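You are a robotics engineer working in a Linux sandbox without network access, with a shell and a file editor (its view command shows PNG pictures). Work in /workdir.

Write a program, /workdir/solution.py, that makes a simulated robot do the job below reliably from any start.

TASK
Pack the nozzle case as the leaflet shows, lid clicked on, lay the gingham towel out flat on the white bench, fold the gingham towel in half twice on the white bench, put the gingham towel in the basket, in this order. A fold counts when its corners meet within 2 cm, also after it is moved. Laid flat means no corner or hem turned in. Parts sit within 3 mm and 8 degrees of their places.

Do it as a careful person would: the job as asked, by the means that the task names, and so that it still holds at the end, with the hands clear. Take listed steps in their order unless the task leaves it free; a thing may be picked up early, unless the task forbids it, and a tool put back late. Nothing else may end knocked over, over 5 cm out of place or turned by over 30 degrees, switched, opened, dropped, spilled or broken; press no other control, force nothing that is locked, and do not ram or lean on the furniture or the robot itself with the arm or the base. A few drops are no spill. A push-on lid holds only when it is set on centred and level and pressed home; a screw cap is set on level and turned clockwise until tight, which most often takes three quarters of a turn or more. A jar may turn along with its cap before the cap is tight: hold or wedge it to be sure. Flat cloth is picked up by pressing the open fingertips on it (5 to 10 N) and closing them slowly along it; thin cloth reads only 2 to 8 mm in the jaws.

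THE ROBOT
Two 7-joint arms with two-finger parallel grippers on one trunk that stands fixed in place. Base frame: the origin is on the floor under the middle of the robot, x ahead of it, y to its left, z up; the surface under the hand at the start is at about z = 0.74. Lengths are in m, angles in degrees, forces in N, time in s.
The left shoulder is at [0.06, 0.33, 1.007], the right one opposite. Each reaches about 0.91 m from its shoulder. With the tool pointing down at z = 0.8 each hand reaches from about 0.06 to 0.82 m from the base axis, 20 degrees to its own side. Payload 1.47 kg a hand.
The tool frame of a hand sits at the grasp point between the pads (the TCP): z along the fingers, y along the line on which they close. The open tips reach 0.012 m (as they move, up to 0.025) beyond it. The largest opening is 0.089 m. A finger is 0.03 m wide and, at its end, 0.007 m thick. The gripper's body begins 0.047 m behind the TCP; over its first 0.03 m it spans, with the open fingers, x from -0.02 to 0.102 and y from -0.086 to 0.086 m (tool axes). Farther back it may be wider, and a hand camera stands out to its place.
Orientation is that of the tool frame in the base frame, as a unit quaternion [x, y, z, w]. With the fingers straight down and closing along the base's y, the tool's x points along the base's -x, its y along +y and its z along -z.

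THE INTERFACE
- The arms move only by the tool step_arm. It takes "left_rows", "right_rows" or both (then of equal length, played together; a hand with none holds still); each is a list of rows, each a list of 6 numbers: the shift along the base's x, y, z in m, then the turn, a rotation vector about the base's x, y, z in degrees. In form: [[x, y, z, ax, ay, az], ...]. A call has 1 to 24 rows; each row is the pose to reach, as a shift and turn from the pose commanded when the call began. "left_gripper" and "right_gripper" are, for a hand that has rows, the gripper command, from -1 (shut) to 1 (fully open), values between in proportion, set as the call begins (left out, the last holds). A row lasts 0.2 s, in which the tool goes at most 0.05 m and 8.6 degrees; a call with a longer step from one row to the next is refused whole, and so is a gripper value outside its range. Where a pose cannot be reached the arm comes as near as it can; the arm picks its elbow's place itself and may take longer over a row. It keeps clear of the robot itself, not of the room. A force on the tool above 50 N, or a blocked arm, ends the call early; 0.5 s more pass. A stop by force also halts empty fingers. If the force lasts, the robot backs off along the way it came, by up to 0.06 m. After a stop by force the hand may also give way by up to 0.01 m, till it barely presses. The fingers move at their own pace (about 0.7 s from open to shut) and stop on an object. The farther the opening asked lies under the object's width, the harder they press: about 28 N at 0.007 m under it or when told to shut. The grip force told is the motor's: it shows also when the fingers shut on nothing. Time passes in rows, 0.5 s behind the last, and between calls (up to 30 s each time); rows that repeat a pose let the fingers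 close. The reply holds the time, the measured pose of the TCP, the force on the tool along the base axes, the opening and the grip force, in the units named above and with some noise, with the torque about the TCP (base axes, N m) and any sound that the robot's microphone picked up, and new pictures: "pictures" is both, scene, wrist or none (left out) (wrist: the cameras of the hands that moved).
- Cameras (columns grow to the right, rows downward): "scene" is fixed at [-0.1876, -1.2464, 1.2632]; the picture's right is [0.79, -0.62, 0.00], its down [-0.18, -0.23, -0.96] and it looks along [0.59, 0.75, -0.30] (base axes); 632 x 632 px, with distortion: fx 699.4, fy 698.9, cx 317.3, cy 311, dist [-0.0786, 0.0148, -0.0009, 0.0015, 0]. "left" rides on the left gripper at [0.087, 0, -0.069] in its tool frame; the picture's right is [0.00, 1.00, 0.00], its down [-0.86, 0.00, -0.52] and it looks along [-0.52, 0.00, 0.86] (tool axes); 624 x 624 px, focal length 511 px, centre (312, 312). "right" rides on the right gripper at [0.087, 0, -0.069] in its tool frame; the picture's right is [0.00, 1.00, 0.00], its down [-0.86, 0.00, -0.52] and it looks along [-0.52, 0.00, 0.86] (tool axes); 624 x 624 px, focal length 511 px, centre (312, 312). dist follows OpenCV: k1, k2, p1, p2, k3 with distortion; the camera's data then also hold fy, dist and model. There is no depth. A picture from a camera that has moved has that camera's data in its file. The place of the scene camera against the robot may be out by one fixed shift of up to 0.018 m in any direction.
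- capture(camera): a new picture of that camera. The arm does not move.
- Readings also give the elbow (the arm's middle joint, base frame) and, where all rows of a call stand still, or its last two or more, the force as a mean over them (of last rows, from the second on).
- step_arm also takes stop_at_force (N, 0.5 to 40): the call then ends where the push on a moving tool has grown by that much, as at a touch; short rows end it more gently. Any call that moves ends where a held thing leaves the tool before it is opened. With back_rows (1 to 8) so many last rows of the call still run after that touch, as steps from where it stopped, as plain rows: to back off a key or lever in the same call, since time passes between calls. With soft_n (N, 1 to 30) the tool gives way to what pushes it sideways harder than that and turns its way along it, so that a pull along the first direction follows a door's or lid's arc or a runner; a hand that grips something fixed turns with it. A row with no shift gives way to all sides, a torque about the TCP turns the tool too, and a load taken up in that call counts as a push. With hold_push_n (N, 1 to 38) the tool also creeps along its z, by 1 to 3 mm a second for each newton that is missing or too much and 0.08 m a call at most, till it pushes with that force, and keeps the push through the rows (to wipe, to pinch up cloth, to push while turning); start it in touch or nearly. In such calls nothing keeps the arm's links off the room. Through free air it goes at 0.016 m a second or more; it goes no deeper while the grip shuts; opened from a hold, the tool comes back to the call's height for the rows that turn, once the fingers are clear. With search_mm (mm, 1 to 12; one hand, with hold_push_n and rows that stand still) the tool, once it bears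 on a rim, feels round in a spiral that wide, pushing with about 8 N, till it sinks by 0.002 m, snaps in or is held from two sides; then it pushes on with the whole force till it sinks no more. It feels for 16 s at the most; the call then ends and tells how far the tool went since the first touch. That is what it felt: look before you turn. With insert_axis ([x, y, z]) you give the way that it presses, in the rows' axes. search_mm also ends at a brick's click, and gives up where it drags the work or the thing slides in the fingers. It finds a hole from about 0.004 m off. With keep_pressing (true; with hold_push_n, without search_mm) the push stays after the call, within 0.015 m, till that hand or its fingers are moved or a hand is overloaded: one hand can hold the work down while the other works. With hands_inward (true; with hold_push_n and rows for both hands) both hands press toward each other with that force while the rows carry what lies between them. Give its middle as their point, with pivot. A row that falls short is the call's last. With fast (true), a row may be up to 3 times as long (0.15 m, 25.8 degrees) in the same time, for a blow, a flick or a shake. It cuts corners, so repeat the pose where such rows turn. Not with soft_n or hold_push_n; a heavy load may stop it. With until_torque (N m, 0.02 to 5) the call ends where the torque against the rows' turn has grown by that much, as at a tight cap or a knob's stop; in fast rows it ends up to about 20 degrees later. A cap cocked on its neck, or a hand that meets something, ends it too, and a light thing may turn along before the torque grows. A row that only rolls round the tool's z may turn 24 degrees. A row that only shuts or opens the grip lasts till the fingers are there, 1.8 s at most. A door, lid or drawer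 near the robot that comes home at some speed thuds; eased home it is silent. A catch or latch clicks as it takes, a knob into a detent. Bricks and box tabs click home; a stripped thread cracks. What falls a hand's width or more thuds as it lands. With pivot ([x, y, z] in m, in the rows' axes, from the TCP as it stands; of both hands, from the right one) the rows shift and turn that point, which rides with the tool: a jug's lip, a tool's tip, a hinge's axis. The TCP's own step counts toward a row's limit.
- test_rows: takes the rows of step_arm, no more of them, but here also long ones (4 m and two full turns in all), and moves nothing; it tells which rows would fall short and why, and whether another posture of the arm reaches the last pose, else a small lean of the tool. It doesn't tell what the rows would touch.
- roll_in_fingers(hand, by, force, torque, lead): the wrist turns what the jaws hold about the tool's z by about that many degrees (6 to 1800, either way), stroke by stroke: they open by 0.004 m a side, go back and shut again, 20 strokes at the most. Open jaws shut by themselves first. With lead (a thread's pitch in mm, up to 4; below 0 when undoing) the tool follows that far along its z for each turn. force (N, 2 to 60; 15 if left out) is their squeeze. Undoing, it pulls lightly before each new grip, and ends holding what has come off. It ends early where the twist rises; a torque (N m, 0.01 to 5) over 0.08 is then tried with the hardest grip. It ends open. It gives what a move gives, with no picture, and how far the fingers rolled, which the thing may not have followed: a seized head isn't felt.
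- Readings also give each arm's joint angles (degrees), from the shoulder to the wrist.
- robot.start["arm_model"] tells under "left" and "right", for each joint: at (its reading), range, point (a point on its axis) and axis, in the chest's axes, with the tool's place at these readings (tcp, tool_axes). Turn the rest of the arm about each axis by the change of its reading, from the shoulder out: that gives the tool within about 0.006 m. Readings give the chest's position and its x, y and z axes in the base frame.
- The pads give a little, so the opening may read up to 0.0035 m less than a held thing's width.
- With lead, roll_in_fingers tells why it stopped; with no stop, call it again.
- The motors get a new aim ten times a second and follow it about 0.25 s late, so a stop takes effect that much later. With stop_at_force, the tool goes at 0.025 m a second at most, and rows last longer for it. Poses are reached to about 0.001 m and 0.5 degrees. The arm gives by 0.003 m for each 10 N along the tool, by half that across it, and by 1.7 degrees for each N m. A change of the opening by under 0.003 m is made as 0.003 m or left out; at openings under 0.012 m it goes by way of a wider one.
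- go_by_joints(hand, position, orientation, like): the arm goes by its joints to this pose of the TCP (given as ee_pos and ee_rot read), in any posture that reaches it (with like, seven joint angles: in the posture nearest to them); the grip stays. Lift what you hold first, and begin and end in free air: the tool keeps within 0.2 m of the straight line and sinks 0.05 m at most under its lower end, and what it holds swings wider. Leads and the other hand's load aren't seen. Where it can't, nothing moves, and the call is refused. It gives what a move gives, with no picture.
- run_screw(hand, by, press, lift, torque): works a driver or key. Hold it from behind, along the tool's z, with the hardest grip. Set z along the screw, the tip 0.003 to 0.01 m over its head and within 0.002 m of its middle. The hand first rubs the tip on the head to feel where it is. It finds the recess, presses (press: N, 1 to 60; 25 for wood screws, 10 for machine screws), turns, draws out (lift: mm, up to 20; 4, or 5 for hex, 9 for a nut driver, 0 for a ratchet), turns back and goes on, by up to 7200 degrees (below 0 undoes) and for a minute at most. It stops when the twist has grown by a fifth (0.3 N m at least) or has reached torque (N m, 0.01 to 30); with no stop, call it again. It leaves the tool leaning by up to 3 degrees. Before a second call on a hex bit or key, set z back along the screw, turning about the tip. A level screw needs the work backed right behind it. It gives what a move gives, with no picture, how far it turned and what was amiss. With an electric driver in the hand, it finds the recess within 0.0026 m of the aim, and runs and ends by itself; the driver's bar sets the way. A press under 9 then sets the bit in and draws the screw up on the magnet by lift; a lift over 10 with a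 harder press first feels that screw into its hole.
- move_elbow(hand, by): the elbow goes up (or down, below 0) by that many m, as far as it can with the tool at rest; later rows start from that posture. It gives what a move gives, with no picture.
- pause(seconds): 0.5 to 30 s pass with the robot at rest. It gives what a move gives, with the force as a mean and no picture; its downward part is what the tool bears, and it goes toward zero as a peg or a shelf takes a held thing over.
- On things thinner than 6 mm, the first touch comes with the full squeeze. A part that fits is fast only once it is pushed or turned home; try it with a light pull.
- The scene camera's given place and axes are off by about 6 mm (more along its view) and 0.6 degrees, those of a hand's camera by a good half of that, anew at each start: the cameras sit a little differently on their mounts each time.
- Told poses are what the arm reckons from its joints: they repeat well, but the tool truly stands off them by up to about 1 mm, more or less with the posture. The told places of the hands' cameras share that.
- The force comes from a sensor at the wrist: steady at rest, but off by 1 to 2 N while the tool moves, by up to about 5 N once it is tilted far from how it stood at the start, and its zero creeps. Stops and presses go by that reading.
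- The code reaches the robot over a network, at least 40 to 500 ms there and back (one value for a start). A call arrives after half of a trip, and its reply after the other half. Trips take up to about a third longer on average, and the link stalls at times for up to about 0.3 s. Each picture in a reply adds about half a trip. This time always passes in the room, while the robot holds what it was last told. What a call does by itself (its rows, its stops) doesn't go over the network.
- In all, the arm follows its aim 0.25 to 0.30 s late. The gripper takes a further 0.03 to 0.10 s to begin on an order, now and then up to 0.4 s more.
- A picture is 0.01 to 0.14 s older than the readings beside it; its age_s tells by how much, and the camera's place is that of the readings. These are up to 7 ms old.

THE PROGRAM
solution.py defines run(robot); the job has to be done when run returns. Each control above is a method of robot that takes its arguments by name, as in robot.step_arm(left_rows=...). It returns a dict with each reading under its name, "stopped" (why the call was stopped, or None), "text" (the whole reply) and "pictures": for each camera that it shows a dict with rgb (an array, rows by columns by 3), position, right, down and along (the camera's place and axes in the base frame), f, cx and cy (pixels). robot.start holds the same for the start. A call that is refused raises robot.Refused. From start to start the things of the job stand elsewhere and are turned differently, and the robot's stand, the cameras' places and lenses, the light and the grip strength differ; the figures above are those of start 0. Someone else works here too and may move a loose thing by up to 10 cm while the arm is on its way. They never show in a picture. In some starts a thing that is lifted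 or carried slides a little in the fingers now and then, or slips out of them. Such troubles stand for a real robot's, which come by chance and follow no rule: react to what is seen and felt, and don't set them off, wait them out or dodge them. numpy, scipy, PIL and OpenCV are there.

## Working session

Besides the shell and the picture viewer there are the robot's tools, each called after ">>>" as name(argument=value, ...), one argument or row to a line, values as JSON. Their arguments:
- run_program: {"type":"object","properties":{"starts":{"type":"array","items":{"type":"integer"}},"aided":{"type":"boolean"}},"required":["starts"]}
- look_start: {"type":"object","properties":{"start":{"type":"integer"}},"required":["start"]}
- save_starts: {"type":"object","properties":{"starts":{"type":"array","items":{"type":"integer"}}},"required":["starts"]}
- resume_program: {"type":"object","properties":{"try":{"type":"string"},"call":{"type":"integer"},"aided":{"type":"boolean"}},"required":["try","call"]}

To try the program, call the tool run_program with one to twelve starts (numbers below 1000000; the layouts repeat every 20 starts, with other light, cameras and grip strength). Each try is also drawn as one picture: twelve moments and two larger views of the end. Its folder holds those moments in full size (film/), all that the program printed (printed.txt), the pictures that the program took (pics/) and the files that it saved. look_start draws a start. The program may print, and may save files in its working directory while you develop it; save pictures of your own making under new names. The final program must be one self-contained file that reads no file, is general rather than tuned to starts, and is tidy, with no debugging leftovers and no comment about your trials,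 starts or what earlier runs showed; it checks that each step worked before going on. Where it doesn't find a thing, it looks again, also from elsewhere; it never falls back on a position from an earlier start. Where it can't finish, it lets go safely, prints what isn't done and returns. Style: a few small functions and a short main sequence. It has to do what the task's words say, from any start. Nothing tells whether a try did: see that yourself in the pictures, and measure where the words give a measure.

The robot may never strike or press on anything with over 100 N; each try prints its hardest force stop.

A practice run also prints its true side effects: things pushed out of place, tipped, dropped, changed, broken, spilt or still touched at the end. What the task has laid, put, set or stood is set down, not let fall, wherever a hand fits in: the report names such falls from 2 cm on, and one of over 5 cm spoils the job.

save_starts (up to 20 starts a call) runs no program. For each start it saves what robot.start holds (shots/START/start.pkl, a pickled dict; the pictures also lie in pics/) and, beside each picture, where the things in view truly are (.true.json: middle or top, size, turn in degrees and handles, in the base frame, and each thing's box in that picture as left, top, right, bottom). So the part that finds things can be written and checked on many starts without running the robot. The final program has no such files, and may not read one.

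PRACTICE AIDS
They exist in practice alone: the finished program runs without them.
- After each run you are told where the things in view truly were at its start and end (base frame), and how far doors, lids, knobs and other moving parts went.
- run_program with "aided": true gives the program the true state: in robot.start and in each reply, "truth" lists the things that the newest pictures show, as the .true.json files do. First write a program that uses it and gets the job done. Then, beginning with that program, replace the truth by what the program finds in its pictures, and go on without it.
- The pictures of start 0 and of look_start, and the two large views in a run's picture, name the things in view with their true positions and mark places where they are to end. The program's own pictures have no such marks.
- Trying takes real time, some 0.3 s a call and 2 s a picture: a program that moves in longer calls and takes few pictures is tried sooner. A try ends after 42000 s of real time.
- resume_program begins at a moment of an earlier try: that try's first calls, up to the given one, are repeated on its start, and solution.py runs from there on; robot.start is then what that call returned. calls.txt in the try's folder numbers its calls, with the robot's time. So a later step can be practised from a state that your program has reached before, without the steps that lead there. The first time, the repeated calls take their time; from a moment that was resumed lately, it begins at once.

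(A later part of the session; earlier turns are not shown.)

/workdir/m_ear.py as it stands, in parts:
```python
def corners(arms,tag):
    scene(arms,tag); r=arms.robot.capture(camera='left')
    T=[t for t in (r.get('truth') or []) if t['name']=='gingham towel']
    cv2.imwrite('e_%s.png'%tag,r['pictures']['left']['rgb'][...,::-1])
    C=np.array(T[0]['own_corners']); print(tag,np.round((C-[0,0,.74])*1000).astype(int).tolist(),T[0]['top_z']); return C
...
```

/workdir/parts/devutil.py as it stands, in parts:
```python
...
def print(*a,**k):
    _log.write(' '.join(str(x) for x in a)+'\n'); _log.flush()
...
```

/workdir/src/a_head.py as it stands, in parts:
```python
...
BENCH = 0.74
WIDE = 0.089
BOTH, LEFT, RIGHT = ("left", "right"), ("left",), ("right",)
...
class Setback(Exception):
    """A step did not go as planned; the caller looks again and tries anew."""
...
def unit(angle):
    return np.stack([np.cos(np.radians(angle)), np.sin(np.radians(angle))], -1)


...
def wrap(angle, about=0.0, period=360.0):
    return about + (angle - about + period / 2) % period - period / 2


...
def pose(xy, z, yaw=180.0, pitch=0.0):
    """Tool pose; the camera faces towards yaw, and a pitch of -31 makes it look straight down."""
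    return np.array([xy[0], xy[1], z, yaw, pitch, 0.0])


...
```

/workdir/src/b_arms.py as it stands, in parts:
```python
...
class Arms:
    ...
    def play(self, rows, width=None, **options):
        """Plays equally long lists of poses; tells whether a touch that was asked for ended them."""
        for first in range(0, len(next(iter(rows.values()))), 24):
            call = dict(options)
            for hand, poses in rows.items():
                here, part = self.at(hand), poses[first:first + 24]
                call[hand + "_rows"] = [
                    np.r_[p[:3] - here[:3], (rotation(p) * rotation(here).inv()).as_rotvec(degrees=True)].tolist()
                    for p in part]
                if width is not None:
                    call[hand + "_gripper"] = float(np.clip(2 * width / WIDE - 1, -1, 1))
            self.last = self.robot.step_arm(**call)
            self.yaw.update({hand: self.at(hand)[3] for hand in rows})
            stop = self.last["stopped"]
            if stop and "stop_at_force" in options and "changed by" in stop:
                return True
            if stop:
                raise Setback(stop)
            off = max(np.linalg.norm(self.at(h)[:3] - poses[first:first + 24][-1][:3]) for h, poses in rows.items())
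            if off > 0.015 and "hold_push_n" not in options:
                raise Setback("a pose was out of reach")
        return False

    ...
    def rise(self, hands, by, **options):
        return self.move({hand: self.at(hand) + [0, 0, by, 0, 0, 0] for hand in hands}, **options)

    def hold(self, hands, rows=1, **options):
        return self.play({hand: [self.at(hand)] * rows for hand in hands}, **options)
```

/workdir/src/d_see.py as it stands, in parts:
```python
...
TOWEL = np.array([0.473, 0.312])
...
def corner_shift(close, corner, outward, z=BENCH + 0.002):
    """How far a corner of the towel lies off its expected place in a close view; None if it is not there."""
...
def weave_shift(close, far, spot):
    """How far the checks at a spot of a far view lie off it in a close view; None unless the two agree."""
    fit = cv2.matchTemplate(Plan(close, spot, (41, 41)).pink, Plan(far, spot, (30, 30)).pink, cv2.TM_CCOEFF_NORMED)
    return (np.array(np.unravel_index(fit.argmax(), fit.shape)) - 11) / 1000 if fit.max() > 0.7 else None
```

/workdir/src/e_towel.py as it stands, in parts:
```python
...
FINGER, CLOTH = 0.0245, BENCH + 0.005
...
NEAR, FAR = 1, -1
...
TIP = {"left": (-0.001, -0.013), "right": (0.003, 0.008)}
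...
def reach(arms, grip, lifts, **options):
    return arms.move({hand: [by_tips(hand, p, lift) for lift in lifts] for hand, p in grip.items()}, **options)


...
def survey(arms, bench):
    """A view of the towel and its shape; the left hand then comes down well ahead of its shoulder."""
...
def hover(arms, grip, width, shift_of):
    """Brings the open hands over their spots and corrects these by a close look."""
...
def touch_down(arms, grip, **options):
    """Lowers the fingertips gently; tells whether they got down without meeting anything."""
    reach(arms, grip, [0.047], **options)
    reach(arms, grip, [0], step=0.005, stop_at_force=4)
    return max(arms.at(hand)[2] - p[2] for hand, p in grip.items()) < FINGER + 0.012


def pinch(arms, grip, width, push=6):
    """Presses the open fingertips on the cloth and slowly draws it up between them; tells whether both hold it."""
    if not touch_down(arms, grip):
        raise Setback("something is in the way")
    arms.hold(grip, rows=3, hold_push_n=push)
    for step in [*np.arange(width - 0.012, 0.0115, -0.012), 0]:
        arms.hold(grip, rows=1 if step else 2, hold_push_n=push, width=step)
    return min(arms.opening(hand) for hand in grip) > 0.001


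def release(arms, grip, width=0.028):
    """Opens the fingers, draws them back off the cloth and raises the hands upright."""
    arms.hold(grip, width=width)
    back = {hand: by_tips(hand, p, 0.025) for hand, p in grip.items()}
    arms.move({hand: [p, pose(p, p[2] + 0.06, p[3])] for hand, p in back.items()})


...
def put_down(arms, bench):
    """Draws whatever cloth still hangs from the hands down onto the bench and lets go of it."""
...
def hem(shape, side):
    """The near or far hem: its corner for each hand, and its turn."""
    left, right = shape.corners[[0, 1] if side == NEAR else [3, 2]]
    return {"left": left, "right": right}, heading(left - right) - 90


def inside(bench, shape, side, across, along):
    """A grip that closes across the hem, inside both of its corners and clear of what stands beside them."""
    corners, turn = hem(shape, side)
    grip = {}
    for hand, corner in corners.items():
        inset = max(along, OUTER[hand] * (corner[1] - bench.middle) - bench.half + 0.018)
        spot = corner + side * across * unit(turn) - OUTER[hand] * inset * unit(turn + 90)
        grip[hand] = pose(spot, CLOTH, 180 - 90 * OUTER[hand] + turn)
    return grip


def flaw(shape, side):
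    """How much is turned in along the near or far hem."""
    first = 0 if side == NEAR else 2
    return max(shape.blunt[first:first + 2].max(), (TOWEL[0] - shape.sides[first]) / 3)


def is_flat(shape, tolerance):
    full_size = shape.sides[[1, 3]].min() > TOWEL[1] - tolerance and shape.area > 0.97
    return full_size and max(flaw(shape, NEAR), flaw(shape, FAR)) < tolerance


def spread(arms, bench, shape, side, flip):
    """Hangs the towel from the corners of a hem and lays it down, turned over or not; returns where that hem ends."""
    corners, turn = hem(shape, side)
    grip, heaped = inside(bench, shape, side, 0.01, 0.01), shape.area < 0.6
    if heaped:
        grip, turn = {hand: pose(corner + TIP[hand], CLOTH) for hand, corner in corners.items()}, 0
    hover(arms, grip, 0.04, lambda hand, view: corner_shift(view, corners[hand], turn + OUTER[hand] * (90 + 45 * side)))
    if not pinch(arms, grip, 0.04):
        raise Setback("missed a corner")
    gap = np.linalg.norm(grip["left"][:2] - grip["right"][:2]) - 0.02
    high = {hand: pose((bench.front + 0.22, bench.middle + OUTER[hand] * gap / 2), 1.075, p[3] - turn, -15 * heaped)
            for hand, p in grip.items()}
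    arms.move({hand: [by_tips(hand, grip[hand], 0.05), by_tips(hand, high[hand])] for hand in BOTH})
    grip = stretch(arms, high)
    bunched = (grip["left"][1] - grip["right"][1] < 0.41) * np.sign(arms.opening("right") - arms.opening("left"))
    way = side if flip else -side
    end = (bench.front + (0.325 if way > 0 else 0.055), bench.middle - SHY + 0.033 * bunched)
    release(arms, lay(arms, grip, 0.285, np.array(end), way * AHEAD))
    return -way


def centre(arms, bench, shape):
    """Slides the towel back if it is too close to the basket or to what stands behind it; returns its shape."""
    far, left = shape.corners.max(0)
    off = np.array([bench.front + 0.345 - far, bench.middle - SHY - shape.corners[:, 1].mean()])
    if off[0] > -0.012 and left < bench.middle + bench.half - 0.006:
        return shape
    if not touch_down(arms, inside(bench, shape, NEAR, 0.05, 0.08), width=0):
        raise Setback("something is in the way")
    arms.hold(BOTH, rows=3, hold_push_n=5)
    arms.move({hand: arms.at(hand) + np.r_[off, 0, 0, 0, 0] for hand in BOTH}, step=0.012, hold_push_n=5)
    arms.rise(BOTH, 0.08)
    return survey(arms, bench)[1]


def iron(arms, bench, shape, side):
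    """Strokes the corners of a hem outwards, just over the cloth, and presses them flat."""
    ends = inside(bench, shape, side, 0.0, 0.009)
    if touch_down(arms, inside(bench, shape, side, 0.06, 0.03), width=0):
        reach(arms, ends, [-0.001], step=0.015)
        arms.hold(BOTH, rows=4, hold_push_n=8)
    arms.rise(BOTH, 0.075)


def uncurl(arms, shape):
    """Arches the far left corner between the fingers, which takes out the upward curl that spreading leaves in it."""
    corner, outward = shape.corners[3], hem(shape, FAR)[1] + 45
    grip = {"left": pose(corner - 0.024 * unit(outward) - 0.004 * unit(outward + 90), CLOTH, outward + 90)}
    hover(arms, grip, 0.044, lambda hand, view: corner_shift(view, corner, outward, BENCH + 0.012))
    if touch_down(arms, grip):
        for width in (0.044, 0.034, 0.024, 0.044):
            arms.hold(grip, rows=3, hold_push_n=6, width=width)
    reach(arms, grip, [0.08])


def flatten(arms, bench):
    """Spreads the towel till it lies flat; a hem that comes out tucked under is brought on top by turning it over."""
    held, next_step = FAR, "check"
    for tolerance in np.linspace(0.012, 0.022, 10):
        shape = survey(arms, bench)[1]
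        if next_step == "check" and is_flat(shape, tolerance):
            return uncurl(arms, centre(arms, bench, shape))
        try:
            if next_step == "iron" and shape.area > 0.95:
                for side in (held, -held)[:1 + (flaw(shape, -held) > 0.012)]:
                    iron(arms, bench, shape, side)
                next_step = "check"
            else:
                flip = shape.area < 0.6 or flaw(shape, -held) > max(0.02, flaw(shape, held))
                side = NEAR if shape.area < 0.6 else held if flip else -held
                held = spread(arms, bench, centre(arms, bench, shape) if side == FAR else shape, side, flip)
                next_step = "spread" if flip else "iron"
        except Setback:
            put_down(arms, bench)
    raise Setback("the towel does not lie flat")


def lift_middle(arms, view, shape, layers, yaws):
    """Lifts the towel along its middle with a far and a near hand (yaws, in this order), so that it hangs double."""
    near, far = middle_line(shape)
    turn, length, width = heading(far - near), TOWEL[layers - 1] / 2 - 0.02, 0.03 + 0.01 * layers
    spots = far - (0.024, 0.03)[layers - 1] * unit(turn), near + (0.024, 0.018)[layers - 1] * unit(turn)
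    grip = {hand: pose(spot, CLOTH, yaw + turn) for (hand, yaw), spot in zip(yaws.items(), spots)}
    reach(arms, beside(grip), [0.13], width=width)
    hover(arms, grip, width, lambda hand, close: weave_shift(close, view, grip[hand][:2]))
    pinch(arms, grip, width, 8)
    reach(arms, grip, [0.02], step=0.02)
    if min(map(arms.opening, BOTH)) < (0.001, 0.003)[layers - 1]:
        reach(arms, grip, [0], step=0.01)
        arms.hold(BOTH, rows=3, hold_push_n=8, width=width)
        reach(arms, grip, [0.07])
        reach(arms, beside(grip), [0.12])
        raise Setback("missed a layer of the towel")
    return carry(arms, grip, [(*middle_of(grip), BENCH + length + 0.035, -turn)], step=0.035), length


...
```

View /workdir/v/a.png

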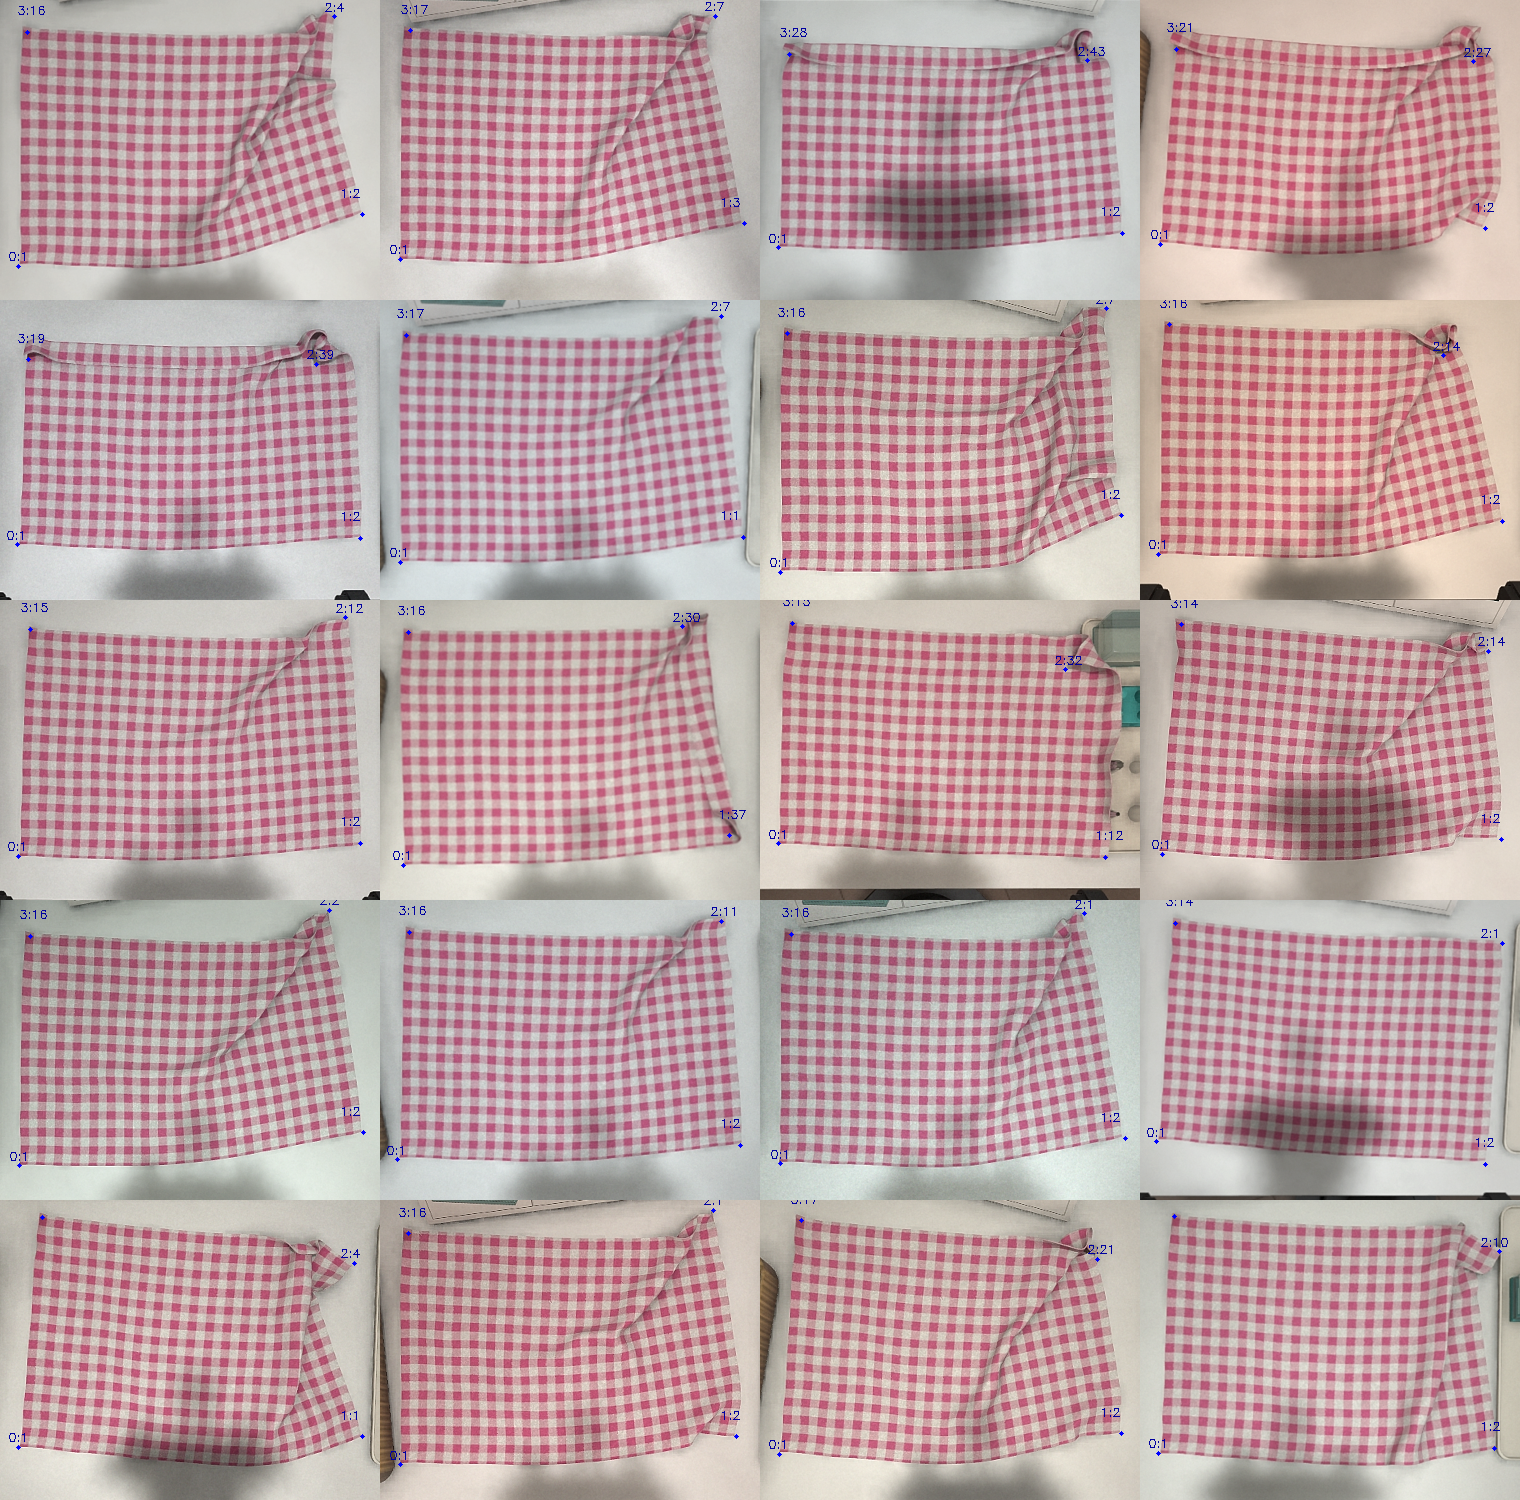

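```bash
cd /workdir && cp -r src src_bak_025 && python3 - <<'E'
def sub(path, old, new):
    s=open(path).read(); assert s.count(old)==1,(path,old[:60],s.count(old)); open(path,'w').write(s.replace(old,new))
def between(path,a,b,new):
    s=open(path).read(); i=s.index(a); j=s.index(b,i); open(path,'w').write(s[:i]+new+s[j:])
B,D,T='src/b_arms.py','src/d_see.py','src/e_towel.py'
sub(B,'''            if stop:
''','''            if stop and not ("hold_push_n" in options and "held thing" in stop):
''')
sub(D,'fit.max() > 0.7','fit.max() > 0.55')
between(T,'def pinch(','def release(','''def knead(arms, grip, widths, push=6, rows=1):
    """Keeps the fingertips pressed on the cloth while they go slowly through a series of openings."""
    arms.hold(grip, rows=3, hold_push_n=push)
    for width in widths:
        arms.hold(grip, rows=rows + (width == 0), hold_push_n=push, width=width)


def pinch(arms, grip, width, push=6):
    """Draws the cloth up between the open fingertips; tells whether all hands hold it."""
    if not touch_down(arms, grip):
        raise Setback("something is in the way")
    knead(arms, grip, [*np.arange(width - 0.012, 0.0115, -0.012), 0], push)
    return min(map(arms.opening, grip)) > 0.001


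''')
sub(T,'''        grip[hand] = pose(spot, CLOTH, 180 - 90 * OUTER[hand] + turn)
''','''        grip[hand] = pose(spot, CLOTH, 180 - 90 * OUTER[hand] + turn)
    if grip["left"][1] - grip["right"][1] < 0.23:
        raise Setback("the towel leaves no room for both hands")
''')
sub(T,'''    grip, heaped = inside(bench, shape, side, 0.01, 0.01), shape.area < 0.6
    if heaped:
        grip, turn = {hand: pose(corner + TIP[hand], CLOTH) for hand, corner in corners.items()}, 0
''','''    heaped = shape.area < HEAP
    if heaped:
        grip, turn = {hand: pose(corner + TIP[hand], CLOTH) for hand, corner in corners.items()}, 0
        if grip["left"][1] - grip["right"][1] < 0.19:
            raise Setback("the towel leaves no room for both hands")
    else:
        grip = inside(bench, shape, side, 0.01, 0.01)
''')
sub(T,'''SHY =''','''HEAP = 0.6  # a towel that covers less than this share of its area counts as a heap
SHY =''')
sub(T,'inside(bench, shape, NEAR, 0.05, 0.08)','inside(bench, shape, NEAR, 0.05, shape.sides[0] / 2 - 0.14)')
between(T,'def iron(','def lift_middle(','''def iron(arms, bench, shape, side):
    """Strokes the corners of a hem outwards, just over the cloth, and presses them flat."""
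    ends = inside(bench, shape, side, 0.0, 0.009 - np.clip(TOWEL[0] - 0.01 - shape.sides[1 - side], 0, 0.03))
    if touch_down(arms, inside(bench, shape, side, 0.06, 0.05), width=0):
        reach(arms, ends, [-0.001], step=0.015)
        arms.hold(BOTH, rows=4, hold_push_n=8)
    arms.rise(BOTH, 0.075)


def knead_corner(arms, shape, index, inset, widths, z=BENCH + 0.002):
    """Works a corner between two fingertips on its diagonal, the outer one on its very tip."""
    hand, side = ("left", "right", "right", "left")[index], NEAR if index < 2 else FAR
    corner, outward = shape.corners[index], hem(shape, side)[1] + OUTER[hand] * (90 + 45 * side)
    inward = -OUTER[hand] * side * unit(outward + 90)
    grip = {hand: pose(corner - inset * unit(outward) - 0.004 * inward, CLOTH, wrap(outward + 90, 180, 180))}
    hover(arms, grip, widths[0], lambda _, view: corner_shift(view, corner, outward, z))
    if touch_down(arms, grip):
        knead(arms, grip, widths[1:], rows=3)
    reach(arms, grip, [0.08])


def smooth(arms, bench, sides):
    """Pulls pleats out of the corners of these hems and irons them; returns the towel's shape."""
    shape = survey(arms, bench)[1]
    if shape.area < 0.75:
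        return shape
    pleated = [index for side in sides for index in (1 - side, 2 - side) if shape.blunt[index] > 0.012]
    for index in pleated:
        knead_corner(arms, shape, index, 0.034, (0.044, 0.059, 0.074, WIDE))
        shape = survey(arms, bench)[1]
    for side in sides:
        iron(arms, bench, shape, side)
    return survey(arms, bench)[1]


def flatten(arms, bench):
    """Spreads and smooths the towel till it lies flat; a hem that stays tucked under is turned to the top."""
    shape, held, flip = survey(arms, bench)[1], FAR, True
    for tolerance in np.linspace(0.013, 0.023, 7):
        try:
            heaped, tucked = shape.area < HEAP, flaw(shape, -held) > max(0.02, flaw(shape, held))
            flip = heaped or not flip and (tucked or tolerance > 0.019)
            side = NEAR if heaped else held if flip else -held
            held = spread(arms, bench, centre(arms, bench, shape) if side == FAR else shape, side, flip)
            shape = smooth(arms, bench, [-held] if flip else [held, -held])
            if not flip and shape.blunt.max() > 0.012:
                shape = smooth(arms, bench, [NEAR if shape.blunt.argmax() < 2 else FAR])
            if not flip and is_flat(shape, tolerance):
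                # Spreading leaves the far left corner curled up; arching it the other way takes that out.
                return knead_corner(arms, centre(arms, bench, shape), 3, 0.024, (0.044, 0.034, 0.024, 0.044), BENCH + 0.012)
        except Setback:
            put_down(arms, bench)
            shape = survey(arms, bench)[1]
    raise Setback("the towel does not lie flat")


''')
sub(T,'TOWEL[layers - 1] / 2 - 0.02, 0.03 + 0.01 * layers','TOWEL[layers - 1] / 2 - 0.02, 0.038 + 0.002 * layers')
sub(T,'''        arms.hold(BOTH, rows=3, hold_push_n=8, width=width)
''','''        knead(arms, grip, np.arange(0.014, 0.07, 0.012), 8)
''')
E
python3 - <<'E'
import numpy as np
exec(open('/workdir/src/a_head.py').read())
OUTER={"left":1,"right":-1}
for index in range(4):
    hand, side = ("left", "right", "right", "left")[index], 1 if index < 2 else -1
    outward=OUTER[hand]*(90+45*side); inward = -OUTER[hand] * side * unit(outward + 90)
    print(index,hand,outward,wrap(outward+90,180,180),(-0.004*inward).round(4), unit(outward+90).round(2))
E
```

```text
0 left 135 225.0 [-0.0028 -0.0028] [-0.71 -0.71]
1 right -135 135.0 [-0.0028  0.0028] [ 0.71 -0.71]
2 right -45 225.0 [0.0028 0.0028] [0.71 0.71]
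3 left 45 135.0 [ 0.0028 -0.0028] [-0.71  0.71]
```

```bash
cd /workdir && ls && wc -l src/*.py
```

```text
build.py
crop.py
dev.py
devhook.py
exp1.py
exp2.py
exp3.py
exp6.py
exp7.py
exp9.py
layouts.pkl
m_c3.py
m_c4.py
m_c5.py
m_cl.py
m_cloth.py
m_cloth2.py
m_dry.py
m_dry2.py
m_ear.py
m_elb.py
m_full.py
m_hooks.py
m_log.py
m_noz.py
m_r1.py
mont.py
parts
pics
runs
shots
solution.py
src
src_bak_015
src_bak_016
src_bak_017
src_bak_019
src_bak_024
src_bak_025
start0
sumcloth.py
sumf2.py
sumfold.py
sumlog.py
sumnoz.py
sumst.py
t_cal.py
t_cal2.py
t_case.py
t_ear.py
t_ear2.py
t_elb.py
t_elb2.py
t_f1.py
t_f2.py
t_fake.py
t_held0.py
t_held1.py
t_held2.py
t_lid.py
t_noz0.py
t_noz1.py
t_noz2.py
t_noz3.py
t_over.py
t_p1.py
t_p2.py
t_pin.py
t_place.py
t_plan.py
t_r.py
t_r2.py
t_r2s.py
t_r3.py
t_r4.py
t_see.py
t_see2.py
t_see3.py
t_see4.py
t_see5.py
t_see6.py
t_tip.py
t_zoom.py
v
   90 src/a_head.py
  123 src/b_arms.py
  280 src/c_case.py
  121 src/d_see.py
  399 src/e_towel.py
   28 src/z_main.py
 1041 total
```

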